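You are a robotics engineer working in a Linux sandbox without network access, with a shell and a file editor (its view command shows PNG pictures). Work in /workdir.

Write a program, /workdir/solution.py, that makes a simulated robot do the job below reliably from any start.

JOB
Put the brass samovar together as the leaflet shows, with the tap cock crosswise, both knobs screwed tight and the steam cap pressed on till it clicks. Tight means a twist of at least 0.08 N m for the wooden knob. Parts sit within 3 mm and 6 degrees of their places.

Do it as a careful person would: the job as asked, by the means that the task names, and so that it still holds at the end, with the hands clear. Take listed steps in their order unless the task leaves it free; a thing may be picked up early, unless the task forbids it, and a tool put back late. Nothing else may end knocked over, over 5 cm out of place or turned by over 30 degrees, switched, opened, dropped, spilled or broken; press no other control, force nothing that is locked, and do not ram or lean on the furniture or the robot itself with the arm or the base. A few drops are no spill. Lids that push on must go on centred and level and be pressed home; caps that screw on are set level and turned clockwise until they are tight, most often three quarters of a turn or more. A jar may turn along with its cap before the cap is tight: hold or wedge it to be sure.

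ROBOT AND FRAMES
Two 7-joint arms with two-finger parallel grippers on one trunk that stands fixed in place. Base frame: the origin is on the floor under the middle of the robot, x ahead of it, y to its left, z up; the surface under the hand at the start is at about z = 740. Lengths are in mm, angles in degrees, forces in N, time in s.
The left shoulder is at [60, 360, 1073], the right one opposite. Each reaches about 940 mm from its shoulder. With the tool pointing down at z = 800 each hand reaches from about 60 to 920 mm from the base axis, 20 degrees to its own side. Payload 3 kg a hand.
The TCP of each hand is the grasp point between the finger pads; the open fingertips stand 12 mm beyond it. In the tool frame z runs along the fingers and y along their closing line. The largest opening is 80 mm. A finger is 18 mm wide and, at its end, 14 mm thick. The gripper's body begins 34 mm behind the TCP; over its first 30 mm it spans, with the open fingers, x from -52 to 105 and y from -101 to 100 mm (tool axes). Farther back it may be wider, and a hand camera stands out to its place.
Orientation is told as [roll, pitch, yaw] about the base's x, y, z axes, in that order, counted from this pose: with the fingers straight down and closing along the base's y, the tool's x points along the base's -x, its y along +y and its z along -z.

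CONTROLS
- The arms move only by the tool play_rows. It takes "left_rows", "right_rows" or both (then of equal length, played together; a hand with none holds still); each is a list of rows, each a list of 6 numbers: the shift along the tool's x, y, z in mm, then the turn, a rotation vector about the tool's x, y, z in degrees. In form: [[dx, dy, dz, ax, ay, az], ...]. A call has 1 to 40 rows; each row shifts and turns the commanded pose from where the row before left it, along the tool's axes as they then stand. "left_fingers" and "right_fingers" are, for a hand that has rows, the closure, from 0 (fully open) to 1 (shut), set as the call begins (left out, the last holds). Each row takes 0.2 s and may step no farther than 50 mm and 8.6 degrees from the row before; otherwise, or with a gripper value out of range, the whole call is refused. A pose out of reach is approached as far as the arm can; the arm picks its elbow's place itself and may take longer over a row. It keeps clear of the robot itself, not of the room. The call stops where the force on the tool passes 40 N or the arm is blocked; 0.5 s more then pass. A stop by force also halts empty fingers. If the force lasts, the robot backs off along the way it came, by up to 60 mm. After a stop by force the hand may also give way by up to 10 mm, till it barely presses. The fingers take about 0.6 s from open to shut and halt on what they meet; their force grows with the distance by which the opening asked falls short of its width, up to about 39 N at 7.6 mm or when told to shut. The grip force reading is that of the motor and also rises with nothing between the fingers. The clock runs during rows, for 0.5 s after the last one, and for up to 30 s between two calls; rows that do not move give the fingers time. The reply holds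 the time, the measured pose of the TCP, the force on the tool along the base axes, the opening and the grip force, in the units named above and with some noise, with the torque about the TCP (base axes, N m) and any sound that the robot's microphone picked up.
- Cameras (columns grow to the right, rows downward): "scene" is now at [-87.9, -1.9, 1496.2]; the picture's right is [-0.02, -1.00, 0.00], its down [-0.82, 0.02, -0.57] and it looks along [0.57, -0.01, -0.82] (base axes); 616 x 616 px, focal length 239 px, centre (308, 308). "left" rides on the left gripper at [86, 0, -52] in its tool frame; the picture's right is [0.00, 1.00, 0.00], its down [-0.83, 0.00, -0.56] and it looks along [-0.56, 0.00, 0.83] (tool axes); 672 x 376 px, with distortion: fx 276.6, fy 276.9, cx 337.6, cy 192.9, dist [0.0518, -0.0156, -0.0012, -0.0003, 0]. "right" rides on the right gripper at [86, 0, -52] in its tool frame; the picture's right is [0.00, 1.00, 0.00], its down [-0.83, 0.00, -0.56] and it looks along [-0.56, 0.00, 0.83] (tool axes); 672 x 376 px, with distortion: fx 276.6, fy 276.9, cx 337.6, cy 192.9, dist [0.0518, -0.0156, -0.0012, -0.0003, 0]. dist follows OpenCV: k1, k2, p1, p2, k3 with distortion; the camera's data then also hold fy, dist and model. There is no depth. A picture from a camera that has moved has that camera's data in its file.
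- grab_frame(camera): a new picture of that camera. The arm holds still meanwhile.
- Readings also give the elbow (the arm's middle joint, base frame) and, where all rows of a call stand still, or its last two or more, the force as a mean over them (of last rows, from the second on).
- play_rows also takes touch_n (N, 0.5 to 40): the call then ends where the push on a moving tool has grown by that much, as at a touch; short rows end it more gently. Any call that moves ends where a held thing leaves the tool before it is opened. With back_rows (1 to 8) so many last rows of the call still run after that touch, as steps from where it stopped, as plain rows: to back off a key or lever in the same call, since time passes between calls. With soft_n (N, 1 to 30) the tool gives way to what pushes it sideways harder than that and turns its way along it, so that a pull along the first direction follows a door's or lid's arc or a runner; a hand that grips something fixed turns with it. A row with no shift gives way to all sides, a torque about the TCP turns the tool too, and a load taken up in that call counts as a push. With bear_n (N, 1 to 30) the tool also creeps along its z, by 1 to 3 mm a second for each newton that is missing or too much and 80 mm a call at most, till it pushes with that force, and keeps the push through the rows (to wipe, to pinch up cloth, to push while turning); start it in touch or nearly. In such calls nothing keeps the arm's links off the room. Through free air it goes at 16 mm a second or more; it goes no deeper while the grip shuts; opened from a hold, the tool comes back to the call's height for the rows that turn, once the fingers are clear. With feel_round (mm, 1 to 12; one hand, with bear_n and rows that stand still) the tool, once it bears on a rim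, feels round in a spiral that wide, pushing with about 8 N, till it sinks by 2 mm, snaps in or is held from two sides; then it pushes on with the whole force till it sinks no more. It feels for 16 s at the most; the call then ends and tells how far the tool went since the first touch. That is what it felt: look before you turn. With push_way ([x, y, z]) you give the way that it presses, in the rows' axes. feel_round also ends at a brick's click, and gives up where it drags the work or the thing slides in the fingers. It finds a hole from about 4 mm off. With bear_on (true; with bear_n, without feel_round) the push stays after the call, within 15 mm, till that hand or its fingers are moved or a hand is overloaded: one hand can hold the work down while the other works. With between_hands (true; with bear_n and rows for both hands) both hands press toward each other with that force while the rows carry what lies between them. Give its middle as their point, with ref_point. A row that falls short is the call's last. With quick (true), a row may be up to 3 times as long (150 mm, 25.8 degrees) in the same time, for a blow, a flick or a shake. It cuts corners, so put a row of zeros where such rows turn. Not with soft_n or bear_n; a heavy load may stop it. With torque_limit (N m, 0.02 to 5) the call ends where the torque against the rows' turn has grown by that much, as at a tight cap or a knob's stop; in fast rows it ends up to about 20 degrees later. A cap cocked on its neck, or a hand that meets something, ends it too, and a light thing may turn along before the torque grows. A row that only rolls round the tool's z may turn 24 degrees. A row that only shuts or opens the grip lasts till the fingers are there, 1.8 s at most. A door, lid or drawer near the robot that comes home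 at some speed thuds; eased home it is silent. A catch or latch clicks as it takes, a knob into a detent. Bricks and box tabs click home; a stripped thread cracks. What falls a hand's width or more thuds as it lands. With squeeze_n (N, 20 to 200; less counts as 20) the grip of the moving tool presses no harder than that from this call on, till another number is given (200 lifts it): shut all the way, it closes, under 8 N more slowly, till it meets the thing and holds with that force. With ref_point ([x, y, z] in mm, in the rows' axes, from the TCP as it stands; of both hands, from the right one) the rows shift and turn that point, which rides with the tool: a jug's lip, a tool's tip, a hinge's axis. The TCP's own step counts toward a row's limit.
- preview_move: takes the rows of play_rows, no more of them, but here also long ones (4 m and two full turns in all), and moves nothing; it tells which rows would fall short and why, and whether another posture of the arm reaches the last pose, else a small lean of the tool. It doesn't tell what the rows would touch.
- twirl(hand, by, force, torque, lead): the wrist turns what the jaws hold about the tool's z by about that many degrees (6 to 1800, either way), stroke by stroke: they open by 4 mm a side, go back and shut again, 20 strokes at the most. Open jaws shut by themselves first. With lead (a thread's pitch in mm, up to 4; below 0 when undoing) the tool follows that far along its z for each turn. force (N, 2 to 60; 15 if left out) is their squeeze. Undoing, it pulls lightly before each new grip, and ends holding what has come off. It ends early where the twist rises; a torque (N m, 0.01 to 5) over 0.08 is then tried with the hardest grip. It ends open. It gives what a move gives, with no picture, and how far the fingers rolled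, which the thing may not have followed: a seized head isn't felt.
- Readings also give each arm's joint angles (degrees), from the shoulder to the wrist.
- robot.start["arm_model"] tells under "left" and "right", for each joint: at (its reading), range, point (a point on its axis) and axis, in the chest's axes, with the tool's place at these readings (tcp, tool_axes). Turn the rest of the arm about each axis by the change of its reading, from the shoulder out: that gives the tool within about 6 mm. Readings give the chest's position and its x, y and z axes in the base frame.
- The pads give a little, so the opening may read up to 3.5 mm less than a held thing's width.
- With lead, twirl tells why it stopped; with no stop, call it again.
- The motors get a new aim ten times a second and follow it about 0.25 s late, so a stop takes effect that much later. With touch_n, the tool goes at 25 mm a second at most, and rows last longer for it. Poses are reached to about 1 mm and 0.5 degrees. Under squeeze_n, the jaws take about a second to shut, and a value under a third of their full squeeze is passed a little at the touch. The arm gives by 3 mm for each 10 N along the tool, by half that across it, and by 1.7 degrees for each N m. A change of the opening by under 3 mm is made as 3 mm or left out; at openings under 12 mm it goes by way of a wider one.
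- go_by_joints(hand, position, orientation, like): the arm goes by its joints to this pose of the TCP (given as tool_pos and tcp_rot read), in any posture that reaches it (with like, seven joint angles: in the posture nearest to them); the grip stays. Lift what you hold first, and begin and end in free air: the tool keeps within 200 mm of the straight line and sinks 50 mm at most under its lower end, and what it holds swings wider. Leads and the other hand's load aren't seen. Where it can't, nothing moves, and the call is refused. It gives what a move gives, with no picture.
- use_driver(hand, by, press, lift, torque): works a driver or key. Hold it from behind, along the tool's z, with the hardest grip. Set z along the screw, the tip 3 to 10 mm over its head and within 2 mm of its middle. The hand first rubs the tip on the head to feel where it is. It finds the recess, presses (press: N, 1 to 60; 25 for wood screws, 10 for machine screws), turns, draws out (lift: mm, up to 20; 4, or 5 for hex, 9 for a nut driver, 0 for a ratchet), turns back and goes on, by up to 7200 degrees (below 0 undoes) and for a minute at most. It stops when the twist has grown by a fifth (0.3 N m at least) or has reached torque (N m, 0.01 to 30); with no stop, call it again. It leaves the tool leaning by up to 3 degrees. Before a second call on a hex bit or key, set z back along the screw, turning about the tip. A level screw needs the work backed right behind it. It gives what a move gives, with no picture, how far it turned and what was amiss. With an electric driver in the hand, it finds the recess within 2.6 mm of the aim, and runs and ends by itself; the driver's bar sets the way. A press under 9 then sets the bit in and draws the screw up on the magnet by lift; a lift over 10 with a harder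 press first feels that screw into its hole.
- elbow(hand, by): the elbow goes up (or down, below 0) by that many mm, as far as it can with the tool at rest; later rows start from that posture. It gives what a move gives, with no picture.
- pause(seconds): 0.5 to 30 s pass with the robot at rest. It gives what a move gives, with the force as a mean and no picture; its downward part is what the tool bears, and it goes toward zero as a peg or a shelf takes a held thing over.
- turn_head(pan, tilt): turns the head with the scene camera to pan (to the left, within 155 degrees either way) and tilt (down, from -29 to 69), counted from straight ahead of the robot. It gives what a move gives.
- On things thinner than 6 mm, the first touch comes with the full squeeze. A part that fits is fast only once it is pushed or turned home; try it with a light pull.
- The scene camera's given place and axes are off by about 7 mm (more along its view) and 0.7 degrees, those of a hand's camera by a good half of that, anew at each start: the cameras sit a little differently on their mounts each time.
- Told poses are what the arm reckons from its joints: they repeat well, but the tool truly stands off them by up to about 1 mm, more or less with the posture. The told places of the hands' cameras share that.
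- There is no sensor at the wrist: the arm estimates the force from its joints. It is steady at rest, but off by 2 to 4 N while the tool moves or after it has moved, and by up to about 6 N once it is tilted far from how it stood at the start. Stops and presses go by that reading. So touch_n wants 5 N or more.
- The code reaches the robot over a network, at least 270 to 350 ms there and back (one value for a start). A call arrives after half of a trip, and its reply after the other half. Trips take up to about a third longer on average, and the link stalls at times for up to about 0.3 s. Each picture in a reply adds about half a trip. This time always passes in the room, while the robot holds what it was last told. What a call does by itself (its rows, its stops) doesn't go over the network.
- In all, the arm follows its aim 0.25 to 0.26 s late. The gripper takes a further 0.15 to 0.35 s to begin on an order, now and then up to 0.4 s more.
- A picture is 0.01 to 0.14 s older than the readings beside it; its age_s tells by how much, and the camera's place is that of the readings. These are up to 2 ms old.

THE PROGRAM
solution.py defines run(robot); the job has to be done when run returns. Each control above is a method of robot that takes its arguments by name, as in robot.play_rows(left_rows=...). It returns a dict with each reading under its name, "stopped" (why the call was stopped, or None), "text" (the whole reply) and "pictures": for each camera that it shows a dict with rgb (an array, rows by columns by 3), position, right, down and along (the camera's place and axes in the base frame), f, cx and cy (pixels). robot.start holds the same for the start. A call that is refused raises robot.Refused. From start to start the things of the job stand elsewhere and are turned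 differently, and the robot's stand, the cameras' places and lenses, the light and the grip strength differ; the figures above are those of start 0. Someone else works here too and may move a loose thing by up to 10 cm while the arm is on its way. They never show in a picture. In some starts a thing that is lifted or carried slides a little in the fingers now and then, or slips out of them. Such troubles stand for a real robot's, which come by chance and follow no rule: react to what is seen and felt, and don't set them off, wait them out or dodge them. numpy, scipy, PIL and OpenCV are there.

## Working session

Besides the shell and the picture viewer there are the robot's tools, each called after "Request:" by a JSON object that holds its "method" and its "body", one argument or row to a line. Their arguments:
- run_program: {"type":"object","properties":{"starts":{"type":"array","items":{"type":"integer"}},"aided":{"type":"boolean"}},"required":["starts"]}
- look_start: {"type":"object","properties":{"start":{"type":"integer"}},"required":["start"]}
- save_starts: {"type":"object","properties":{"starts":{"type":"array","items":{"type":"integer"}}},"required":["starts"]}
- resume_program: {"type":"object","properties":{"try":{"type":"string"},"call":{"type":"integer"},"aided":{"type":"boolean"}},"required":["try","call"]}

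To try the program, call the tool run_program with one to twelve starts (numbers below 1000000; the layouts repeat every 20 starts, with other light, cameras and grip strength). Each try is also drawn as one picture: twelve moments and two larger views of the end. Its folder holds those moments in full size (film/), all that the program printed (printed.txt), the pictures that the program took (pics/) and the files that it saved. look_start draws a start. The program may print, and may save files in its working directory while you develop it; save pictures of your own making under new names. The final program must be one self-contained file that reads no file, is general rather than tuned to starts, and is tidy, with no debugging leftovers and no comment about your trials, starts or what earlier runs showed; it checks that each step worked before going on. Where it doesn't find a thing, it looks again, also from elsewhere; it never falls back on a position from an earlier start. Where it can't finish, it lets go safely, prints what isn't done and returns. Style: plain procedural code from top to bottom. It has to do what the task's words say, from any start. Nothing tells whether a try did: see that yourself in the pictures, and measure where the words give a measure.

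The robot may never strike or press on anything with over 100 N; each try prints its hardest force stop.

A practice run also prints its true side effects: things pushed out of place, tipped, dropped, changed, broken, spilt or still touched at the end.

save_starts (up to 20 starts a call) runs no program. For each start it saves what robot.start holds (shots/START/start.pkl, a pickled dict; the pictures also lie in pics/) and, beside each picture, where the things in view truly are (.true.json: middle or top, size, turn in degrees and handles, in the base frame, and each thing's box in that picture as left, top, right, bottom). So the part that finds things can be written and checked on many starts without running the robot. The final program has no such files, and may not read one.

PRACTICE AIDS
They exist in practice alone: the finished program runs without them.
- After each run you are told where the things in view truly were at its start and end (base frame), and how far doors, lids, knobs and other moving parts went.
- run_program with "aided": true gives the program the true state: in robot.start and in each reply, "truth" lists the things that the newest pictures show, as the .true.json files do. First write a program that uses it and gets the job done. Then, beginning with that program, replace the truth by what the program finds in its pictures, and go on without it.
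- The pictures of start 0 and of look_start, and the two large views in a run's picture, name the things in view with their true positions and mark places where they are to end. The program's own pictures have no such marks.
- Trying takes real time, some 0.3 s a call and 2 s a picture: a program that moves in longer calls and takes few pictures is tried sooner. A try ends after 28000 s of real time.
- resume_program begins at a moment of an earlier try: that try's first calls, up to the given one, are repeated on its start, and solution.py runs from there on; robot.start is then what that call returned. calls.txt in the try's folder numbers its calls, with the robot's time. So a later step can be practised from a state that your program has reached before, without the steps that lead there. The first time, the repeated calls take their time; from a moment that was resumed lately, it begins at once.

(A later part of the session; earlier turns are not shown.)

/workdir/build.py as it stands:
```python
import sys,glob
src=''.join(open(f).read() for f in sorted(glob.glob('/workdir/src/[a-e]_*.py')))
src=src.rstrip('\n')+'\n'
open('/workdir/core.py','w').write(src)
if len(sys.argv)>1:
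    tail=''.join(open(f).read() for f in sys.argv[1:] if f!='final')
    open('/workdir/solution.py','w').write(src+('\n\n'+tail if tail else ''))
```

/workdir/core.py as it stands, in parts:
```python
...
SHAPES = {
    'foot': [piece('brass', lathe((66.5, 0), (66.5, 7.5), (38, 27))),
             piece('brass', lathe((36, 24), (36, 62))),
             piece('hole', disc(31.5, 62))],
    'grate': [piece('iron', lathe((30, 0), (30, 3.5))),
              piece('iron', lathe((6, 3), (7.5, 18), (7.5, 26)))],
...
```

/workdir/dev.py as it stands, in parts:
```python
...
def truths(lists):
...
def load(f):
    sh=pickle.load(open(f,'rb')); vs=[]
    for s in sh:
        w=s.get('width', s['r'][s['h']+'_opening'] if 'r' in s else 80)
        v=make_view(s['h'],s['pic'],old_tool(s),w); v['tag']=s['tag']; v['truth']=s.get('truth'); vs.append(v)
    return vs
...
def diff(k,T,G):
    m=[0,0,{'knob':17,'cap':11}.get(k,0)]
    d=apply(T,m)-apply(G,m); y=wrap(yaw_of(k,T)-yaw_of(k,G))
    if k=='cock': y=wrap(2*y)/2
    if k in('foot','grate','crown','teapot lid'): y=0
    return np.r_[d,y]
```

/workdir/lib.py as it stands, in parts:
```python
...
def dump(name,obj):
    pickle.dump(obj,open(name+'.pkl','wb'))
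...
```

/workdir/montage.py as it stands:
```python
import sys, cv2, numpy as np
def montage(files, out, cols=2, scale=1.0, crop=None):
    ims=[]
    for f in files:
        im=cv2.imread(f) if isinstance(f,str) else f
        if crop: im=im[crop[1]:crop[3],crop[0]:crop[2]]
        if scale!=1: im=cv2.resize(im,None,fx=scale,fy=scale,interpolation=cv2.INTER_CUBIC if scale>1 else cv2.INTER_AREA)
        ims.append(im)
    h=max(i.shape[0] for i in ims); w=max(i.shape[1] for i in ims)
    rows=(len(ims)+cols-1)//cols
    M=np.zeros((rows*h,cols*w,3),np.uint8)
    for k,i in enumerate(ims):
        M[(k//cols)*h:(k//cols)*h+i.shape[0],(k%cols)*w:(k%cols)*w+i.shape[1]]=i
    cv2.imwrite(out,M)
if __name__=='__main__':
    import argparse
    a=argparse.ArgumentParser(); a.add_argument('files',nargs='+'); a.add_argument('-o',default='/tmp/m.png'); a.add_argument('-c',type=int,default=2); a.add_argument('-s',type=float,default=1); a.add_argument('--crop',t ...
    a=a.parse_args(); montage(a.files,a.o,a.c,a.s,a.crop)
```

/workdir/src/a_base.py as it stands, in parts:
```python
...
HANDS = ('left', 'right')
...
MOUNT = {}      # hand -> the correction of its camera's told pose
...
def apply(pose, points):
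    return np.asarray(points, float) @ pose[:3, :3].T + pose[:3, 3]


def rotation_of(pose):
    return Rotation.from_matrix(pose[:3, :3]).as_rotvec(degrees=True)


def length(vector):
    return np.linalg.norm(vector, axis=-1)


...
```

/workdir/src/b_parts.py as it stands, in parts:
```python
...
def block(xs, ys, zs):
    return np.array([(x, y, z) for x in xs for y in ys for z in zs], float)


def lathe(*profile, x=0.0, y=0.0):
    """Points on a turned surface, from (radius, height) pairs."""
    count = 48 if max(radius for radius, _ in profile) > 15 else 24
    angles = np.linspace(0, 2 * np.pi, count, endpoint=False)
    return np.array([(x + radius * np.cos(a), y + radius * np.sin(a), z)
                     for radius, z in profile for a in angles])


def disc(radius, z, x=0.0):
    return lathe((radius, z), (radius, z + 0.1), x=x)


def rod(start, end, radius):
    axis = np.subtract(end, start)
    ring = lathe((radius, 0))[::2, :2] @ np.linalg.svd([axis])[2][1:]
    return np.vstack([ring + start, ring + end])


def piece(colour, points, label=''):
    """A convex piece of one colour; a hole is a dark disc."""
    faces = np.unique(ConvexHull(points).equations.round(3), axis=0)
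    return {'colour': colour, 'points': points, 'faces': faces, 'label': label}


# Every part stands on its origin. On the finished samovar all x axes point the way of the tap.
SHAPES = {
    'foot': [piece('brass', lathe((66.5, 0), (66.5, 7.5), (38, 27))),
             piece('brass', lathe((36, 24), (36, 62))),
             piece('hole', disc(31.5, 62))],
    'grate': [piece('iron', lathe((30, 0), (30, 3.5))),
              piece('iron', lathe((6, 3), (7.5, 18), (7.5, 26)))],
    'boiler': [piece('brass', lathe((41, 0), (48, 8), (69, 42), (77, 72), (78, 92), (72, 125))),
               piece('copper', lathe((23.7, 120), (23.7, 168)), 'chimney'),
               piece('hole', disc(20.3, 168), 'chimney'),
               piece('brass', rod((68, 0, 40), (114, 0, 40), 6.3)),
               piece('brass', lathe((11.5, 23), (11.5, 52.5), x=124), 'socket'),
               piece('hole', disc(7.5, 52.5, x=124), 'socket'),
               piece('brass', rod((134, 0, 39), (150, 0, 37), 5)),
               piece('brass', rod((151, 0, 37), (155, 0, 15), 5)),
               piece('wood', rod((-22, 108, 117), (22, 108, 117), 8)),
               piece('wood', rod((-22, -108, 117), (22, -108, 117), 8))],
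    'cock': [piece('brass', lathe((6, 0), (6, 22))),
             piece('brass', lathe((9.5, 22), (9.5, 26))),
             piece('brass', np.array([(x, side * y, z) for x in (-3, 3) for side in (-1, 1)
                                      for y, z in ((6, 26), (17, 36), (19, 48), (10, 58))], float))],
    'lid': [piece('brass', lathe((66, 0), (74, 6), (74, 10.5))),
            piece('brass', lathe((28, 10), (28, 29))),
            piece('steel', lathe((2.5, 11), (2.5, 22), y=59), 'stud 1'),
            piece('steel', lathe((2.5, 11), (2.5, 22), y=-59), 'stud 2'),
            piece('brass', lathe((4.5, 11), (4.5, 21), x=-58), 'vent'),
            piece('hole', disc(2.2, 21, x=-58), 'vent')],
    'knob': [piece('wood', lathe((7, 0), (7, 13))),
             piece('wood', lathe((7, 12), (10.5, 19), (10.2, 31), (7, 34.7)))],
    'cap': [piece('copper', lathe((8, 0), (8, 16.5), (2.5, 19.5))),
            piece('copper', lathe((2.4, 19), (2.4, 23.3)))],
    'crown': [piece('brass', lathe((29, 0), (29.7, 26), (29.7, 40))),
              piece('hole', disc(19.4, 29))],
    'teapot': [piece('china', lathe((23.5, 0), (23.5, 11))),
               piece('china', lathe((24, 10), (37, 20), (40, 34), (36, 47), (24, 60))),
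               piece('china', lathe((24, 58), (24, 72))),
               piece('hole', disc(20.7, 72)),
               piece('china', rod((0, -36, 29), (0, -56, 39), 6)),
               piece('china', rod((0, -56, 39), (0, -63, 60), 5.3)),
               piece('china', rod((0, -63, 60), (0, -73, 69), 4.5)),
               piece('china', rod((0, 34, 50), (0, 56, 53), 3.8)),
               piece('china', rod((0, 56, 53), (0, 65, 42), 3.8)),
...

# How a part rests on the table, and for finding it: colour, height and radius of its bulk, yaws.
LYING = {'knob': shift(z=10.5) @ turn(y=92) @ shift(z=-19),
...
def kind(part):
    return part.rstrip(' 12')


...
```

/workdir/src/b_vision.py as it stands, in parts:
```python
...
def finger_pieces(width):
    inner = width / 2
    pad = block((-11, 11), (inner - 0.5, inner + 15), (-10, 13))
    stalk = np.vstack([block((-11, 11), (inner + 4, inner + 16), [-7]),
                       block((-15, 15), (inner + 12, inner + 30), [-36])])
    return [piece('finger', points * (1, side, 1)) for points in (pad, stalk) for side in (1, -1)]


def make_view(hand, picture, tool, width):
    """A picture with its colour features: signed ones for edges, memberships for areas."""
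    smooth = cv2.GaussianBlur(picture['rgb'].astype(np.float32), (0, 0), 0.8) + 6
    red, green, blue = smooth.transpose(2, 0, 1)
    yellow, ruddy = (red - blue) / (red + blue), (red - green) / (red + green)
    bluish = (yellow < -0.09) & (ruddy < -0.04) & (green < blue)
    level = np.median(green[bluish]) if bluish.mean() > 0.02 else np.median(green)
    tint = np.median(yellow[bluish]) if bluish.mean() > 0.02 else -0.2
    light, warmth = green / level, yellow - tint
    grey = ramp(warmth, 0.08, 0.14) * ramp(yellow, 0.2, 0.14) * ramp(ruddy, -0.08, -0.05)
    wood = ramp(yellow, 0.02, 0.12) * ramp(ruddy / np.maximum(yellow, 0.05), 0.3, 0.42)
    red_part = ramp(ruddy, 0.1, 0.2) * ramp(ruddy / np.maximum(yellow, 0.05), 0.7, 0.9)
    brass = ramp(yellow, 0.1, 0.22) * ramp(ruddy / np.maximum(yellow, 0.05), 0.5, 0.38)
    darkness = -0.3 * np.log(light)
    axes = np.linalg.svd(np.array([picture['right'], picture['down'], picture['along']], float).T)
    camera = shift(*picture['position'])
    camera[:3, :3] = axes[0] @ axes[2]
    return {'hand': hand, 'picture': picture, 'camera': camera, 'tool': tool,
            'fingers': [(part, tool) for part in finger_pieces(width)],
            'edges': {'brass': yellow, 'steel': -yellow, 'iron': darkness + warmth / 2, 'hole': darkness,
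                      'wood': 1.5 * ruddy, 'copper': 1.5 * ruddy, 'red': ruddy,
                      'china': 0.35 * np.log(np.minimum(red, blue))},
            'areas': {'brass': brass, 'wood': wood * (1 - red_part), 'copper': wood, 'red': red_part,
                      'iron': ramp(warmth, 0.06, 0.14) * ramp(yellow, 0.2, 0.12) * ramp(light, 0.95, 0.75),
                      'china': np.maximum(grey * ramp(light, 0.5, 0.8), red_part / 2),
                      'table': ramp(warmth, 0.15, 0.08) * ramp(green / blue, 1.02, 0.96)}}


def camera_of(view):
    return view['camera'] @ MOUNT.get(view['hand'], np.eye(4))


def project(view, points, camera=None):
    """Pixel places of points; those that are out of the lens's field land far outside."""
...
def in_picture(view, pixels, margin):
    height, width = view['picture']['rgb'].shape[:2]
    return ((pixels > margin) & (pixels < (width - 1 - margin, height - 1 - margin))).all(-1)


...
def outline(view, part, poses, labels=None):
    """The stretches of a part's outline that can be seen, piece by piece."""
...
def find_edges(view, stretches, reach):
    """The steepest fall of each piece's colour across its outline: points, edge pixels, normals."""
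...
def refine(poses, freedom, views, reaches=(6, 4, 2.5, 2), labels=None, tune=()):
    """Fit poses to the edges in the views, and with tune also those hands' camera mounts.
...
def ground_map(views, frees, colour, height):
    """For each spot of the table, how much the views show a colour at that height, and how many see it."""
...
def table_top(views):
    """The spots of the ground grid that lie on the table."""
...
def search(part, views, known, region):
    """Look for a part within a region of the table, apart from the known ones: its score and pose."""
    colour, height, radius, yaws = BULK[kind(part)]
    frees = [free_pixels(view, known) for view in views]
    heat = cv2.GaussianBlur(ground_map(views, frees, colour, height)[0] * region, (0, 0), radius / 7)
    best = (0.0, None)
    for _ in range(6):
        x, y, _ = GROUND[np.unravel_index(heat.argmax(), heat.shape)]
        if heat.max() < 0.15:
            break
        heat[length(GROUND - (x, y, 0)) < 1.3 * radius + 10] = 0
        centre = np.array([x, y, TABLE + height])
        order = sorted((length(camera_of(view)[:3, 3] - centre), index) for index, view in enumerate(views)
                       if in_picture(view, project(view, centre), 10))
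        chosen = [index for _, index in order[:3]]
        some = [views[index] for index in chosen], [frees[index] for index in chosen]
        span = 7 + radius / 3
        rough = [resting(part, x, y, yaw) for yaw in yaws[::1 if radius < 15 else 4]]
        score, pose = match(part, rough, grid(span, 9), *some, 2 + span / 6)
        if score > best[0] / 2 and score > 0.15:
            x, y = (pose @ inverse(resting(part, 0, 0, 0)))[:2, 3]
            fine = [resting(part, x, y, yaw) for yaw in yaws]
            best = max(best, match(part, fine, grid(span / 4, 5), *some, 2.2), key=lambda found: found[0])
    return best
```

View /tmp/m.png

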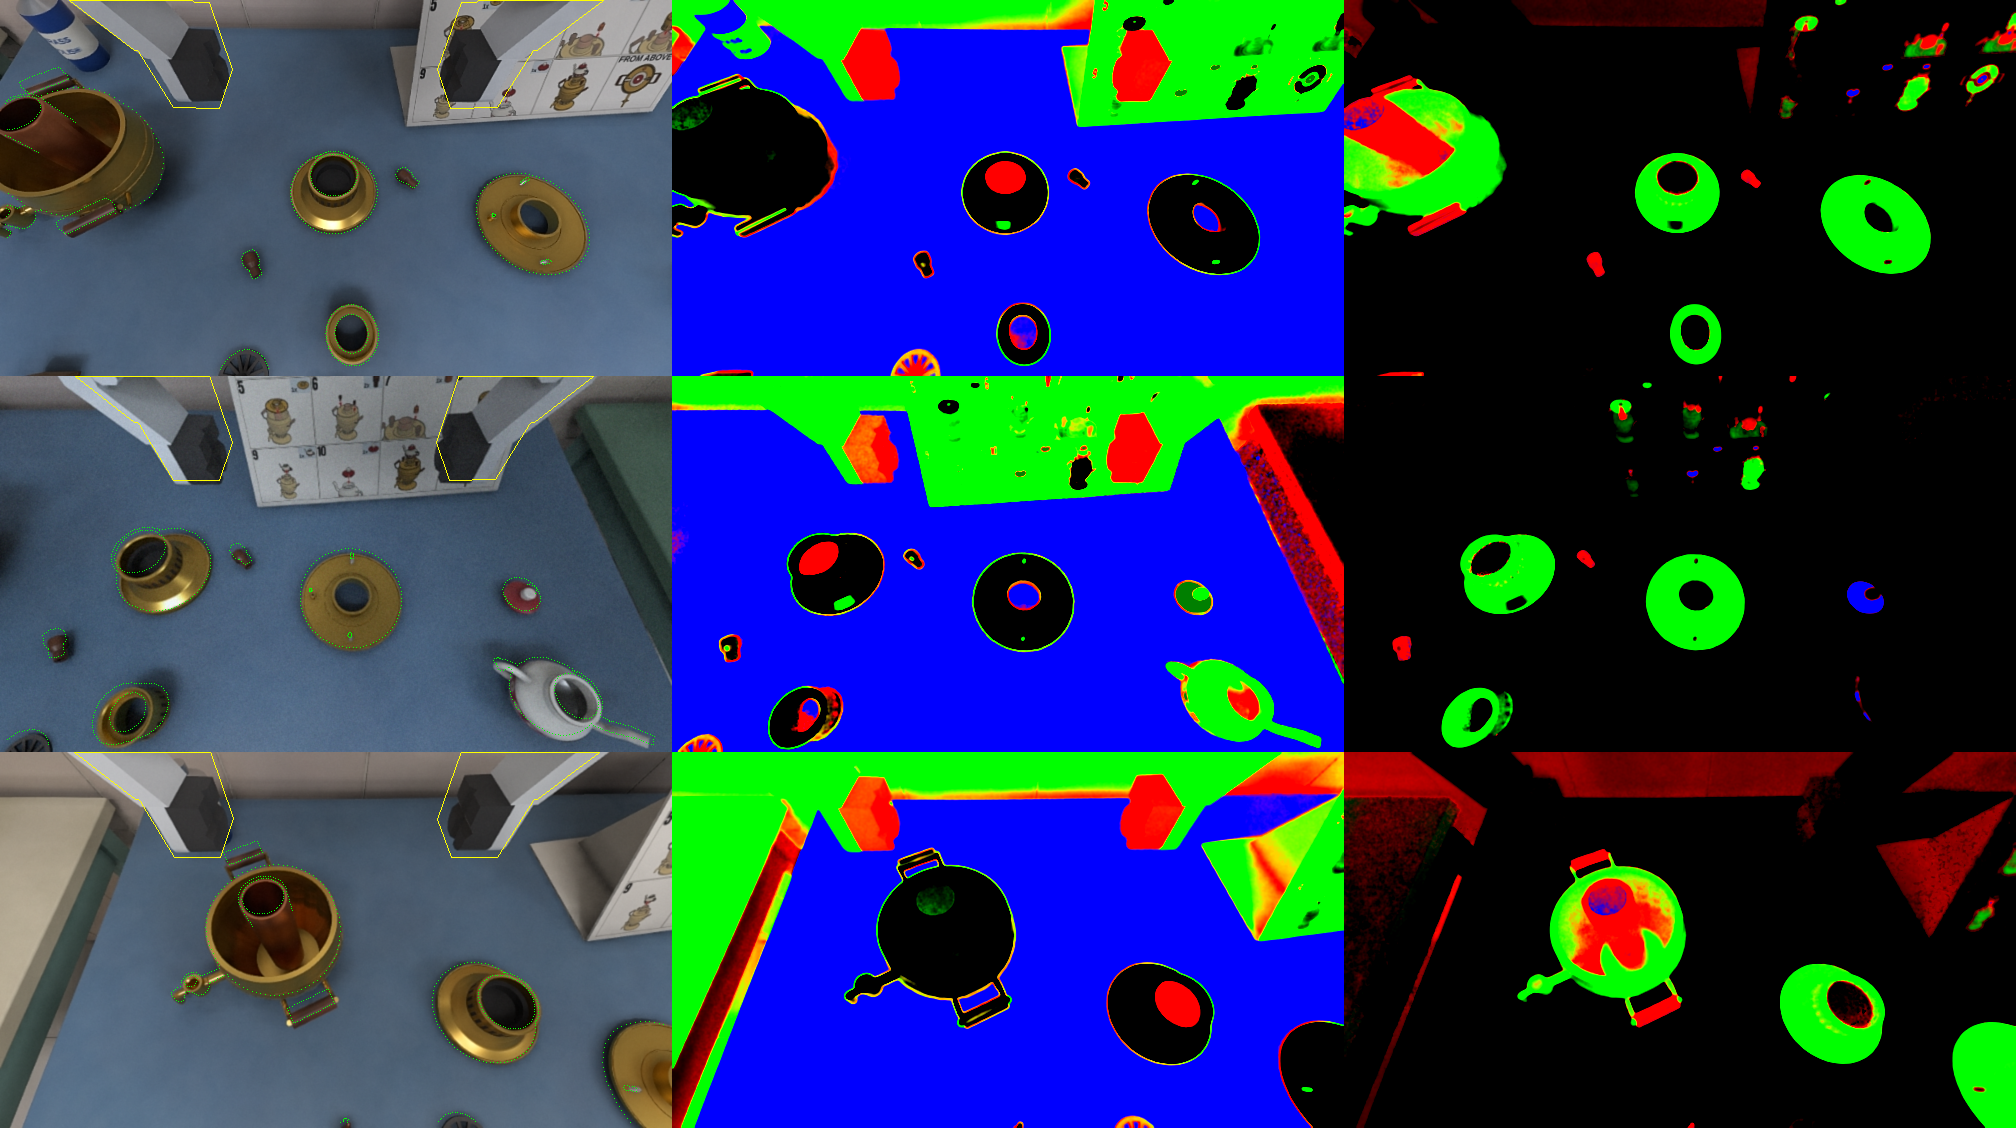

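```bash
cd /workdir; python3 - <<'E'
s=open('src/b_vision.py').read()
s=s.replace("""    heat = cv2.GaussianBlur(ground_map(views, frees, colour, height)[0] * region, (0, 0), radius / 7)
""","""    share = ground_map(views, frees, colour, height)[0]
    heat = (cv2.GaussianBlur(share, (0, 0), radius / 7) - cv2.GaussianBlur(share, (0, 0), radius / 3 + 2)) * region
""").replace("if heat.max() < 0.15:","if heat.max() < 0.08:")
s=s.replace("""block((-15, 15), (inner + 12, inner + 30), [-36])])""","""block((-15, 15), (inner + 14, inner + 32), [-36])])""")
open('src/b_vision.py','w').write(s)
E
cat > t1.py <<'E'
from dev import *
FLAT=(10,10,0,0,0,0); TURN=(10,10,0,0,0,10)
for s in range(int(sys.argv[1]),int(sys.argv[2])):
    vs=load(f'runs/012_start{s}/shots.pkl'); G=truths(v['truth'] for v in vs); sv=vs[:8]; MOUNT.clear()
    t=time.time(); reg=table_top(sv); known={}; out=''
    for p in ['boiler','lid','foot']: known[p]=search(p,sv,known,reg)[1]
    known,sh=refine(known,{'lid':FLAT,'foot':FLAT},sv,(12,8,5,3),tune=HANDS)
    rough=known; known={}
    for p in ['boiler','lid','foot','teapot','block','crown','grate','teapot lid','cock','knob 1','knob 2','cap']:
        sc,T=search(p,sv,known,reg)
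        if T is None: out+=f' {p}:NONE'; continue
        known[p]=T; k=kind(p)
        ds=[diff(k,T,g) for n,g in G.items() if kind(n)==k]
        d=min(ds,key=lambda d:length(d[:2])) if ds else np.zeros(4)
        out+=f' {p[:2]+p[-1]}:{sc:.2f}/{length(d[:2]):.0f}/{d[3]:.0f}'
    print(s,f'{time.time()-t:.0f}s',out)
    R=['lid','foot','crown','teapot lid','grate']
    known,sh=refine(known,{p:FLAT for p in R},vs,(8,5,3,2),tune=HANDS)
    print('     ',f'{time.time()-t:.0f}s',*[np.r_[MOUNT[h][:3,3],rotation_of(MOUNT[h])] for h in HANDS],*[f'{p[:2]} {sh[p]:.2f} {diff(p,known[p],G[p])[:2].round(1)}' for p in R])
    pickle.dump((dict(MOUNT),known),open(f'runs/012_start{s}/cal.pkl','wb'))
E
python3 build.py; export OMP_NUM_THREADS=1; (python3 t1.py 100 106 > /tmp/o1 2>&1 & python3 t1.py 106 112 >/tmp/o2 2>&1; wait); cat /tmp/o1 /tmp/o2
```

```text
100 9s  bor:0.30/7/-3 lid:0.89/4/93 fot:0.93/4/0 tet:0.61/5/2 blk:0.77/0/0 crn:0.61/5/0 gre:0.90/4/0 ted:0.74/4/0 cok:0.63/4/-5 kn1:0.77/5/-4 kn2:0.65/6/-10 cap:0.61/5/8
      12s [ 0.23  2.43 -2.45  0.18 -0.05 -0.03] [-2.21  1.62 -3.08 -0.55  0.39  0.37] li 0.61 [-0.2 -0.3] fo 0.76 [0.9 0.6] cr 0.80 [ 0.8 -0.2] te 0.90 [-0.9  0.6] gr 0.92 [0.8 0.8]
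101 10s  bor:0.33/4/2 lid:0.96/1/118 fot:0.88/2/0 tet:0.38/5/6 blk:0.58/0/0 crn:0.65/1/0 gre:0.89/1/0 ted:0.76/1/0 cok:0.61/0/7 kn1:0.85/2/-2 kn2:0.84/1/-6 cap:0.64/2/5
      12s [ 1.92 -4.33 -5.73 -0.23  0.11 -0.63] [-1.36 -0.48  1.27 -0.05 -0.1  -0.39] li 0.58 [0.4 1.5] fo 0.77 [-0.1  1.2] cr 0.77 [-0.1  1.1] te 0.70 [0.4 0.7] gr 0.94 [-0.1  0.5]
102 7s  bor:0.25/3/2 lid:0.91/4/-8 fot:0.87/3/0 tet:0.62/5/2 blk:0.72/0/0 crn:0.54/6/0 gre:0.91/4/0 ted:0.70/3/0 cok:0.52/1/-5 kn1:0.54/3/-2 kn2:0.53/3/1 cap:0.60/5/-6
      10s [ 1.04 -4.6  -4.32 -0.39 -0.03 -0.22] [3.24 0.11 0.31 0.22 0.09 0.14] li 0.59 [-0.2 -0.5] fo 0.64 [ 0.  -0.2] cr 0.67 [ 0.2 -0.2] te 0.68 [ 0.1 -0.8] gr 0.88 [ 0.4 -1.2]
103 8s  bor:0.23/3/-2 lid:0.84/2/156 fot:0.69/3/0 tet:0.63/1/2 blk:0.42/0/0 crn:0.53/3/0 gre:0.89/1/0 ted:0.69/2/0 cok:0.56/2/0 kn1:0.65/1/8 kn2:0.62/2/-8 cap:0.64/2/-11
      10s [ 0.17  4.7  -0.83 -0.09  0.47  0.07] [-2.19 -8.76 -7.67  0.1   0.13  0.34] li 0.58 [ 0.2 -0.6] fo 0.74 [-0.4 -0.2] cr 0.74 [-0.7 -0.8] te 0.91 [-0.2 -0.5] gr 0.94 [-0.7 -0.1]
104 10s  bor:0.27/4/-0 lid:0.69/4/176 fot:0.77/4/0 tet:0.72/5/2 blk:0.60/0/0 crn:0.49/2/0 gre:0.86/3/0 ted:0.77/4/0 cok:0.50/3/4 kn1:0.64/4/0 kn2:0.55/3/-0 cap:0.66/2/1
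      12s [-0.65  4.77  4.23 -0.21  0.37 -0.12] [ 1.94  2.87 -1.34  0.2   0.04  0.08] li 0.59 [-0.   1.3] fo 0.67 [0.2 1.9] cr 0.74 [-0.  1.] te 0.81 [-0.3  1. ] gr 0.96 [-0.4  1.5]
105 7s  bor:0.29/6/-4 lid:0.93/6/-180 fot:0.74/6/0 tet:0.51/5/177 blk:0.83/0/0 crn:0.79/5/0 gre:0.93/4/0 ted:0.70/6/0 cok:0.77/5/3 kn1:0.80/4/-3 kn2:0.71/6/9 cap:0.74/5/-5
      9s [-1.35 -3.02 -1.86  0.44 -0.64 -0.27] [-0.16 -3.38 -7.04  0.15  0.17 -0.5 ] li 0.66 [0.1 0. ] fo 0.69 [-0.1 -0.3] cr 0.76 [-0.4 -0.6] te 0.68 [ 0.1 -0.3] gr 0.94 [ 0.7 -0.9]
106 7s  bor:0.26/4/-4 lid:0.93/4/-3 fot:0.81/3/0 tet:0.56/7/2 blk:0.77/0/0 crn:0.53/7/0 gre:0.91/5/0 ted:0.69/4/0 cok:0.58/4/5 kn1:0.78/6/3 kn2:0.76/5/-2 cap:0.69/4/-5
      9s [1.39 2.57 1.63 0.04 0.06 0.46] [ 3.38  0.31  0.45 -0.33  0.28 -0.62] li 0.60 [0.3 0.3] fo 0.70 [-0.3  0.4] cr 0.87 [-0.5 -0.7] te 0.75 [-0.3  0.3] gr 0.92 [-0.   0.1]
107 7s  bor:0.34/3/-2 lid:0.84/1/89 fot:0.94/1/0 tet:0.48/3/0 blk:0.73/0/0 crn:0.63/1/0 gre:0.85/0/0 ted:0.65/1/0 cok:0.66/2/6 kn1:0.83/3/-5 kn2:0.71/2/-8 cap:0.69/2/-4
      9s [-3.5   0.57 -3.14 -0.22  0.26  0.31] [ 4.77 -1.51 -1.96  0.4  -0.19  0.16] li 0.57 [0.2 0.2] fo 0.72 [ 0.5 -0.4] cr 0.71 [ 0.3 -0.4] te 0.68 [-0.3  0. ] gr 0.90 [-0.  -0.9]
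108 10s  bor:0.17/9/-0 lid:0.67/2/-91 fot:0.96/0/0 tet:0.30/1184/-122 blk:0.79/0/0 crn:0.66/1/0 gre:0.83/2/0 ted:0.73/2/0 cok:0.82/1/-6 kn1:0.79/1/10 kn2:0.74/2/5 cap:0.78/1/-5
      12s [-2.37 -1.92  0.05 -0.25  0.72 -0.1 ] [-1.85 -2.47  4.86  0.09  0.07 -0.04] li 0.62 [ 1.1 -0.5] fo 0.79 [ 0.6 -0.7] cr 0.80 [ 0.8 -1.2] te 0.87 [ 1.3 -1. ] gr 0.96 [-0.1 -0.8]
109 11s  bor:0.24/3/-4 lid:0.93/2/71 fot:0.92/2/0 tet:0.48/2/5 blk:0.68/0/0 crn:0.69/3/0 gre:0.90/2/0 ted:0.60/3/0 cok:0.62/4/-5 kn1:0.71/3/6 kn2:0.69/4/7 cap:0.68/5/-6
      13s [ 0.48  0.22  1.19 -0.18  0.04  0.07] [-4.4   0.69  6.51 -0.72  0.17  0.25] li 0.63 [-0.1 -0.4] fo 0.75 [ 0.4 -0.6] cr 0.81 [-0.1 -0.9] te 0.92 [ 0.  -0.6] gr 0.92 [-0.1 -0.3]
110 9s  bor:0.31/3/2 lid:0.87/3/120 fot:0.87/1/0 tet:0.45/2/-4 blk:0.50/0/0 crn:0.68/1/0 gre:0.87/2/0 ted:0.72/3/0 cok:0.56/2/5 kn1:0.69/1/-9 kn2:0.68/1/-10 cap:0.67/2/8
      11s [ 0.23  1.93  0.1   0.13  0.38 -0.17] [ 0.65 -1.77  2.93 -0.19 -0.16 -0.09] li 0.58 [-0.  -0.7] fo 0.77 [ 0.6 -0.6] cr 0.80 [0.3 0. ] te 0.75 [ 0.1 -0.5] gr 0.87 [ 0.9 -0.5]
111 10s  bor:0.26/6/-3 lid:0.88/3/117 fot:0.81/2/0 tet:0.57/3/-1 blk:0.46/0/0 crn:0.73/2/0 gre:0.91/2/0 ted:0.72/3/0 cok:0.59/2/7 kn1:0.87/2/2 kn2:0.83/2/-5 cap:0.75/2/8
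      13s [ 1.8   0.85  4.62  0.29 -0.22 -0.41] [ 0.97 -2.46  5.29 -0.01  0.15 -0.06] li 0.51 [-0.1  0. ] fo 0.62 [ 0.3 -0.2] cr 0.67 [0.7 0.4] te 0.78 [0.4 0.9] gr 0.83 [ 0.2 -1. ]
```

```bash
cd /workdir; cat > t3.py <<'E'
from dev import *
# per-piece residual shape fit
FREE={'boiler':(5,5,0,0,0,5),'teapot':(5,5,0,0,0,5),'lid':(5,5,0,0,0,5),'cock':(3,3,0,0,0,8),'knob':(3,3,0,0,0,8),'cap':(3,3,0,0,0,8)}
rows={}
def gather(vs,G):
    for p in G:
        k=kind(p); near=[v for v in vs if length(camera_of(v)[:3,3]-G[p][:3,3])<(480 if k in('boiler','teapot') else 330) and in_picture(v,project(v,G[p][:3,3]),10)]
        if len(near)<2: continue
        G2,sh=refine(G,{p:FREE.get(k,(3,3,0,0,0,0))},near,(4,2.5,2))
        for i,shape in enumerate(SHAPES[k]):
            lab=shape['label']; shape['label']='#'
            for v in near:
                P,uv,n=find_edges(v,outline(v,p,G2,['#']),4)
                if not len(P): continue
                f=lambda Q:((project(v,apply(G2[p],Q))-uv)*n).sum(1)
                e=f(P); c=shape['points'].mean(0); zz=np.ptp(shape['points'][:,2])
                rad=(P-c)*(1,1,0); rad/=np.maximum(length(rad),1e-3)[:,None]
                w=((P[:,2]-shape['points'][:,2].min())/zz)[:,None] if zz>1 else np.ones((len(P),1))
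                J=[f(P+d*.1)-e for d in (np.array([1.,0,0]),np.array([0,1.,0]),(1-w)*[0,0,1.],w*[0,0,1.],(1-w)*rad,w*rad)]
                rows.setdefault((k,i),[]).append(np.c_[np.array(J).T/.1,e])
            shape['label']=lab
for s in range(100,112):
    vs=load(f'runs/012_start{s}/shots.pkl'); G=truths(v['truth'] for v in vs)
    m,kn=pickle.load(open(f'runs/012_start{s}/cal.pkl','rb')); MOUNT.update(m); gather(vs,G)
vs=load('runs/004_start4/shots.pkl'); G=truths(v['truth'] for v in load('runs/012_start104/shots.pkl')); MOUNT.clear()
G,sh=refine(G,{p:(5,5,0,0,0,0) for p in ['lid','foot','crown','teapot lid','grate']},vs,(12,8,5,3,2),tune=HANDS); print(*[np.r_[MOUNT[h][:3,3],rotation_of(MOUNT[h])] for h in HANDS])
pickle.dump((dict(MOUNT),G),open('runs/004_start4/cal.pkl','wb')); gather(vs,G)
print('dx dy dzlow dztop drlow drtop')
for (k,i),r in sorted(rows.items()):
    r=np.vstack(r); J,e=r[:,:6],r[:,6]; x=np.zeros(6)
    for it in range(10):
        w=1/(.25+(e+J@x)**2); x=-np.linalg.solve(J.T*w@J+np.eye(6)*len(e)*.01,J.T*w@e)
    print(k,i,SHAPES[k][i]['colour'],len(e),x,'med %.2f -> %.2f'%(np.median(abs(e)),np.median(abs(e+J@x))))
E
OMP_NUM_THREADS=1 python3 t3.py
```

```text
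[-3.55  3.97 -6.87  0.14  0.43  0.25] [-1.98 -1.87  7.48  0.29  0.21  0.23]
dx dy dzlow dztop drlow drtop
boiler 0 brass 2239 [ 0.55  0.19  0.41 -0.36  0.45  0.95] med 0.80 -> 0.55
boiler 1 copper 501 [-0.98 -1.36 -0.   -0.4  -0.17 -1.62] med 2.84 -> 1.51
boiler 2 hole 973 [ 0.5   0.17 -0.   -0.22 -0.   -0.74] med 0.85 -> 0.44
boiler 3 brass 652 [ 0.01  0.35  0.22 -0.36  0.31  0.72] med 0.48 -> 0.38
boiler 4 brass 970 [-1.14  0.17  1.7   1.05 -1.4   0.  ] med 1.18 -> 0.43
boiler 5 hole 579 [-0.5   0.32 -0.   -0.29 -0.   -1.17] med 1.25 -> 0.83
boiler 6 brass 269 [ 0.32  0.2   1.62  0.87 -0.91  0.9 ] med 0.75 -> 0.42
boiler 7 brass 728 [ 0.1  -0.01  0.62 -0.05 -0.85 -0.42] med 0.93 -> 0.42
boiler 8 wood 605 [ 0.35  0.23 -3.78 -2.03  0.37 -1.19] med 1.77 -> 1.00
boiler 9 wood 395 [ 0.11  0.63 -5.33 -2.37  0.53 -2.06] med 2.46 -> 0.94
cap 0 copper 1453 [-0.27 -0.07  0.22 -0.16 -0.31 -0.46] med 0.63 -> 0.42
cap 1 copper 287 [-0.2  -0.02  0.   -0.36 -0.02 -0.27] med 0.47 -> 0.35
cock 0 brass 820 [ 0.15 -0.16  1.14 -0.   -0.68 -0.19] med 1.18 -> 0.32
cock 1 brass 630 [ 0.07  0.03  0.63 -0.39 -0.52 -0.16] med 0.82 -> 0.40
cock 2 brass 2064 [ 0.07 -0.05 -0.2  -0.25 -1.26 -0.19] med 0.76 -> 0.39
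crown 0 brass 2885 [ 0.   -0.02  0.51 -0.67 -0.34 -0.15] med 0.67 -> 0.29
crown 1 hole 2193 [-0.05 -0.06 -0.    0.21 -0.   -0.93] med 1.35 -> 0.31
foot 0 brass 2046 [ 0.   -0.02  0.37  0.82 -1.11  0.62] med 1.06 -> 0.44
foot 1 brass 760 [ 0.12 -0.1  -0.   -0.87 -1.17 -0.41] med 1.26 -> 0.43
foot 2 hole 1881 [ 0.26  0.13 -0.   -1.5  -0.   -1.05] med 1.63 -> 0.64
grate 0 iron 5512 [-0.01  0.02  0.79  0.04 -0.22 -0.53] med 0.56 -> 0.19
grate 1 iron 130 [ 0.15  0.2   0.   -0.98  0.74  0.04] med 1.30 -> 0.34
knob 0 wood 1261 [ 0.54  0.04  0.58  0.07 -0.56 -0.1 ] med 0.87 -> 0.44
knob 1 wood 2028 [ 0.21 -0.03  0.21 -0.75 -0.67 -0.48] med 1.07 -> 0.43
lid 0 brass 1955 [-0.15  0.03  0.91 -0.4  -1.1  -0.43] med 0.90 -> 0.45
lid 1 brass 15 [ 0.48 -0.91 -0.   -1.33 -0.    3.48] med 0.73 -> 0.51
lid 2 steel 328 [ 0.25 -0.83 -0.23 -1.27  0.34  0.05] med 0.87 -> 0.34
lid 3 steel 290 [ 0.01  0.96  0.01 -1.03  0.24 -0.06] med 0.92 -> 0.34
lid 4 brass 20 [ 1.07  0.43 -0.   -1.07 -0.   -0.54] med 1.83 -> 0.63
lid 5 hole 214 [ 1.83  0.2  -0.    0.22 -0.   -0.58] med 1.31 -> 0.31
teapot 0 china 663 [-0.08 -0.07  0.59 -0.    0.87  0.06] med 0.50 -> 0.38
teapot 1 china 3083 [-0.1  -0.02  0.61  0.17  1.04  1.48] med 1.30 -> 0.58
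teapot 2 china 1044 [ 0.11 -0.06 -0.   -0.38 -0.3   0.36] med 0.55 -> 0.47
teapot 3 hole 2767 [-0.06  0.03 -0.   -0.64 -0.   -0.81] med 0.99 -> 0.42
teapot 4 china 480 [-0.07 -0.78 -0.78 -2.03  0.21 -0.7 ] med 0.90 -> 0.42
teapot 5 china 580 [-0.11 -0.22 -1.07 -0.8   0.49  0.46] med 0.61 -> 0.45
teapot 6 china 592 [ 0.02  1.25 -3.7  -2.75  1.75  0.61] med 1.37 -> 0.45
teapot 7 china 393 [-0.25 -0.    1.16  2.85 -0.28  1.18] med 1.30 -> 0.48
teapot 8 china 354 [-0.28  0.41  0.69  3.09  0.14  1.45] med 1.33 -> 0.64
teapot 9 china 480 [-0.26 -0.03  0.26 -0.69  1.19  0.38] med 0.93 -> 0.64
teapot lid 0 china 178 [ 0.07  0.13  0.2  -0.    0.87 -0.  ] med 1.48 -> 1.02
teapot lid 1 red 2639 [ 0.01  0.    0.02 -0.14 -0.29  0.27] med 0.35 -> 0.25
teapot lid 2 china 347 [ 0.12  0.04 -0.45 -0.16  1.07  0.13] med 0.28 -> 0.22
```

```bash
cd /workdir; python3 - <<'E'
s=open('src/b_vision.py').read()
s=s.replace("darkness = -0.3 * np.log(light)","darkness = -0.5 * np.sqrt(light * (1 + ruddy))")
s=s.replace("'china': 0.35 * np.log(np.minimum(red, blue))}","'china': 0.25 * np.minimum(red, blue) / level}")
open('src/b_vision.py','w').write(s)
s=open('src/b_parts.py').read()
a=s.index('SHAPES = {'); b=s.index('# How a part rests')
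s=s[:a]+'''SHAPES = {
    'foot': [piece('brass', lathe((66, 0.5), (66, 7.5), (38, 27))),
             piece('brass', lathe((35.5, 24), (35.5, 61.5))),
             piece('hole', disc(31, 61.5))],
    'grate': [piece('iron', lathe((29.6, 0.5), (29.6, 3.5))),
              piece('iron', lathe((6, 3), (7.5, 18), (7.5, 25.5)))],
    'boiler': [piece('brass', lathe((41, 0), (48, 8), (69.5, 42), (77.7, 72), (78.7, 92), (73, 125))),
               piece('copper', lathe((23.5, 126), (23.5, 168)), 'chimney'),
               piece('hole', disc(19.8, 168), 'chimney'),
               piece('brass', rod((68, 0, 40), (114, 0, 40), 6.7)),
               piece('brass', lathe((11, 24), (11.3, 53), x=123.2), 'socket'),
               piece('hole', disc(6.8, 53, x=123.2), 'socket'),
               piece('brass', rod((134, 0, 40), (150, 0, 38), 5)),
               piece('brass', rod((151, 0, 37), (155, 0, 15), 4.5)),
               piece('wood', rod((-22, 108, 112), (22, 108, 112), 7.3)),
               piece('wood', rod((-22, -108, 112), (22, -108, 112), 7.3))],
    'cock': [piece('brass', lathe((5.6, 0.5), (5.9, 22))),
             piece('brass', lathe((9.3, 22.3), (9.3, 26))),
             piece('brass', np.array([(x, side * y, z) for x in (-2.8, 2.8) for side in (-1, 1)
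                                      for y, z in ((5, 26), (16, 36), (19, 48), (10, 58))], float))],
    'lid': [piece('brass', lathe((65, 0.5), (73.2, 6.5), (73.2, 10.3))),
            piece('brass', lathe((28, 10), (28, 29))),
            piece('steel', lathe((2.6, 11), (2.6, 21), y=58), 'stud 1'),
            piece('steel', lathe((2.6, 11), (2.6, 21), y=-58), 'stud 2'),
            piece('brass', lathe((4.3, 11), (4.3, 21), x=-56.5), 'vent'),
            piece('hole', disc(1.8, 21, x=-56.5), 'vent')],
    'knob': [piece('wood', lathe((6.7, 0.3), (6.9, 13))),
             piece('wood', lathe((6.7, 12), (10.1, 19), (9.8, 30.7), (6.7, 34.3)))],
    'cap': [piece('copper', lathe((7.8, 0.2), (7.8, 16.3), (2.3, 19.3))),
            piece('copper', lathe((2.2, 19), (2.2, 23)))],
    'crown': [piece('brass', lathe((28.7, 0.5), (29.5, 26), (29.5, 39.6))),
              piece('hole', disc(18.8, 29))],
    'teapot': [piece('china', lathe((24, 0.5), (24, 11))),
               piece('china', lathe((25, 10), (38, 21), (40.5, 34), (37, 47), (25, 60))),
               piece('china', lathe((24, 58), (24, 71.7))),
               piece('hole', disc(20.2, 71.7)),
               piece('china', rod((0, -36, 28), (0, -57, 37), 6)),
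               piece('china', rod((0, -57, 38), (0, -63, 59), 5.6)),
               piece('china', rod((0, -62, 56), (0, -72, 66), 5.2)),
               piece('china', rod((0, 34, 51), (0, 56, 55), 4.3)),
               piece('china', rod((0, 56, 55), (0, 65, 43), 4.3)),
               piece('china', rod((0, 65, 43), (0, 52, 28), 4.3))],
    'teapot lid': [piece('china', lathe((19.7, 0), (19.7, 6))),
                   piece('red', lathe((24.2, 6), (24.2, 8.5), (6, 15))),
                   piece('china', lathe((5, 15), (7.7, 20), (7.7, 28), (5, 30)))],
    'block': [piece('wood', block((-22, 22), (-22, 22), (0, 30)))],
}

'''+s[b:]
open('src/b_parts.py','w').write(s)
E
python3 build.py; export OMP_NUM_THREADS=1; (python3 t1.py 100 106 > /tmp/o1 2>&1 & python3 t1.py 106 112 >/tmp/o2 2>&1; wait); cat /tmp/o1 /tmp/o2 | grep -v bor: | cut -c1-190 | head -6;  cat /tmp/o1 /tmp/o2 | grep -o 'bor:[^ ]*\|tet:[^ ]*' | tr '\n' ' '; python3 t3.py
```

```text
      10s [ 0.22  2.53 -2.53  0.2  -0.06 -0.02] [-1.87  2.13 -3.59 -0.49  0.33  0.33] li 0.71 [-0.5 -0.3] fo 0.88 [0.5 0.6] cr 0.88 [ 0.5 -0.2] te 0.89 [-0.9  0.6] gr 0.94 [0.8 0.7]
      11s [ 1.92 -3.98 -6.05 -0.2   0.11 -0.63] [-1.33 -0.53  1.34 -0.06 -0.1  -0.4 ] li 0.64 [0.3 1.4] fo 0.87 [-0.2  1.3] cr 0.89 [-0.  1.] te 0.72 [0.3 0.7] gr 0.98 [-0.1  0.5]
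      8s [ 1.06 -4.46 -4.33 -0.37 -0.04 -0.22] [ 3.41 -0.05  0.58  0.19  0.09  0.14] li 0.68 [-0.1 -0.4] fo 0.78 [-0.2 -0.2] cr 0.80 [ 0.2 -0. ] te 0.65 [ 0.  -0.6] gr 0.95 [ 0.4 -1.2]
      9s [ 0.18  4.74 -0.8  -0.12  0.46  0.07] [-2.17 -8.56 -7.63  0.11  0.14  0.36] li 0.66 [ 0.2 -0.5] fo 0.87 [-0.3 -0.2] cr 0.81 [-0.4 -0.9] te 0.92 [-0.2 -0.5] gr 0.97 [-0.7 -0.1]
      9s [-0.33  4.78  4.64 -0.21  0.29 -0.14] [ 1.9   3.02 -0.76  0.2   0.05  0.06] li 0.67 [0.1 1.3] fo 0.83 [0.3 1.5] cr 0.82 [-0.   0.8] te 0.79 [-0.3  1.4] gr 0.97 [-0.3  1.4]
      8s [-1.49 -3.32 -1.79  0.35 -0.61 -0.26] [-0.33 -3.36 -6.48  0.12  0.19 -0.51] li 0.77 [0.3 0. ] fo 0.82 [ 0.2 -0.2] cr 0.76 [-0.  -0.2] te 0.72 [0. 0.] gr 0.97 [ 0.6 -0.9]
bor:0.35/7/-3 tet:0.75/5/2 bor:0.46/1/2 tet:0.40/6/6 bor:0.31/3/2 tet:0.67/5/2 bor:0.31/3/-2 tet:0.73/1/2 bor:0.36/4/-0 tet:0.78/5/2 bor:0.30/3/180 tet:0.63/3/-3 bor:0.43/4/-4 tet:0.63/6/2 bor:0.38/3/-2 tet:0.59/3/0 bor:0.19/9/-0 tet:0.65/1/-2 bor:0.34/3/4 tet:0.51/2/175 bor:0.41/3/2 tet:0.48/1/-4 bor:0.38/3/-179 tet:0.66/1/-1 [-3.5   4.03 -6.95  0.13  0.41  0.25] [-1.84 -1.8   7.49  0.28  0.21  0.22]
dx dy dzlow dztop drlow drtop
boiler 0 brass 2300 [ 0.11 -0.13  0.6  -0.23  0.57  0.02] med 0.50 -> 0.48
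boiler 1 copper 606 [ 0.25 -0.17 -1.04 -1.28  0.55 -3.12] med 3.18 -> 0.58
boiler 2 hole 959 [ 0.03 -0.07 -0.   -0.1  -0.   -0.05] med 0.25 -> 0.25
boiler 3 brass 646 [-0.    0.15  0.8  -0.51 -0.15  0.25] med 0.42 -> 0.36
boiler 4 brass 1008 [-0.87  0.06  1.04  0.72 -0.87  0.23] med 0.94 -> 0.41
boiler 5 hole 521 [-0.52  0.08 -0.   -0.5  -0.   -0.4 ] med 0.79 -> 0.74
boiler 6 brass 340 [ 0.6   0.17  0.82  0.09 -0.74  0.79] med 0.58 -> 0.45
boiler 7 brass 734 [-0.36 -0.04  0.86  0.17 -0.4   0.07] med 0.57 -> 0.38
boiler 8 wood 898 [-0.02 -0.06 -2.68 -2.35 -0.2   0.55] med 1.01 -> 0.52
boiler 9 wood 659 [-0.58  0.24 -2.55 -3.42  0.35 -0.04] med 1.43 -> 0.43
cap 0 copper 1436 [-0.32 -0.11 -0.02  0.03 -0.13 -0.24] med 0.47 -> 0.42
cap 1 copper 284 [-0.29 -0.07 -0.02 -0.13  0.2  -0.07] med 0.45 -> 0.39
cock 0 brass 809 [ 0.14 -0.06  0.84  0.   -0.31 -0.14] med 0.68 -> 0.32
cock 1 brass 662 [ 0.05  0.11  0.52 -0.16 -0.35  0.  ] med 0.63 -> 0.39
cock 2 brass 2063 [ 0.04  0.06 -0.76  0.04 -0.69 -0.09] med 0.46 -> 0.40
crown 0 brass 2909 [ 0.01  0.01  0.08 -0.29 -0.03  0.04] med 0.33 -> 0.29
crown 1 hole 2188 [-0.04 -0.03 -0.    0.22 -0.   -0.26] med 0.39 -> 0.25
foot 0 brass 2121 [-0.03 -0.03 -0.02  1.3  -0.55  1.18] med 0.61 -> 0.44
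foot 1 brass 828 [ 0.06 -0.09 -0.   -0.34 -0.78  0.01] med 0.51 -> 0.43
foot 2 hole 2073 [ 0.2   0.04 -0.   -1.22 -0.   -0.44] med 1.26 -> 0.54
grate 0 iron 5511 [-0.01  0.01  0.4   0.27  0.1  -0.17] med 0.20 -> 0.18
grate 1 iron 126 [ 0.16  0.12 -0.   -0.45  0.59  0.14] med 0.54 -> 0.33
knob 0 wood 1255 [ 0.45  0.03  0.42 -0.05 -0.23  0.  ] med 0.59 -> 0.42
knob 1 wood 1990 [ 0.16 -0.02  0.19 -0.52 -0.32 -0.11] med 0.58 -> 0.38
lid 0 brass 2040 [-0.05 -0.01 -0.23  0.05 -0.64  0.12] med 0.42 -> 0.40
lid 1 brass 19 [ 0.76 -0.98 -0.   -1.6  -0.    4.39] med 0.84 -> 0.60
lid 2 steel 327 [ 0.14 -0.01 -0.35 -0.37  0.15  0.14] med 0.43 -> 0.36
lid 3 steel 295 [ 0.21 -0.03 -0.13 -0.09  0.07 -0.01] med 0.41 -> 0.36
lid 4 brass 26 [ 0.36 -0.11 -0.   -0.6  -0.5  -0.39] med 0.96 -> 0.29
lid 5 hole 256 [ 0.8  -0.   -0.    0.74 -0.   -0.08] med 0.51 -> 0.26
teapot 0 china 319 [ 0.09  0.25  0.65 -0.    0.6  -0.  ] med 0.61 -> 0.53
teapot 1 china 2911 [-0.06  0.04  0.45 -0.42  0.29  0.66] med 0.64 -> 0.50
teapot 2 china 1008 [ 0.04 -0.01 -0.   -0.17 -0.71  0.2 ] med 0.38 -> 0.34
teapot 3 hole 2766 [-0.03 -0.04 -0.   -0.28 -0.   -0.15] med 0.37 -> 0.33
teapot 4 china 443 [-0.07  0.66  0.19 -0.6   0.02 -1.03] med 0.59 -> 0.36
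teapot 5 china 554 [-0.1   0.58  0.05 -0.34  0.1  -0.1 ] med 0.45 -> 0.41
teapot 6 china 699 [-0.12  0.24 -0.34 -0.44  0.39  0.35] med 0.42 -> 0.33
teapot 7 china 438 [-0.02  0.54  0.28  1.41 -0.7  -0.2 ] med 0.52 -> 0.36
teapot 8 china 452 [-0.1   0.72  0.92  1.35 -0.53  0.27] med 0.76 -> 0.58
teapot 9 china 448 [-0.12  0.07  1.01 -0.65  0.18 -0.06] med 0.66 -> 0.61
teapot lid 0 china 20 [-0.37  0.32 -3.37 -0.   -3.2  -0.  ] med 1.83 -> 0.63
teapot lid 1 red 2608 [ 0.03  0.01  0.16 -0.   -0.02  0.65] med 0.27 -> 0.22
teapot lid 2 china 345 [ 0.13  0.06 -0.47 -0.13  0.7  -0.27] med 0.44 -> 0.26
```

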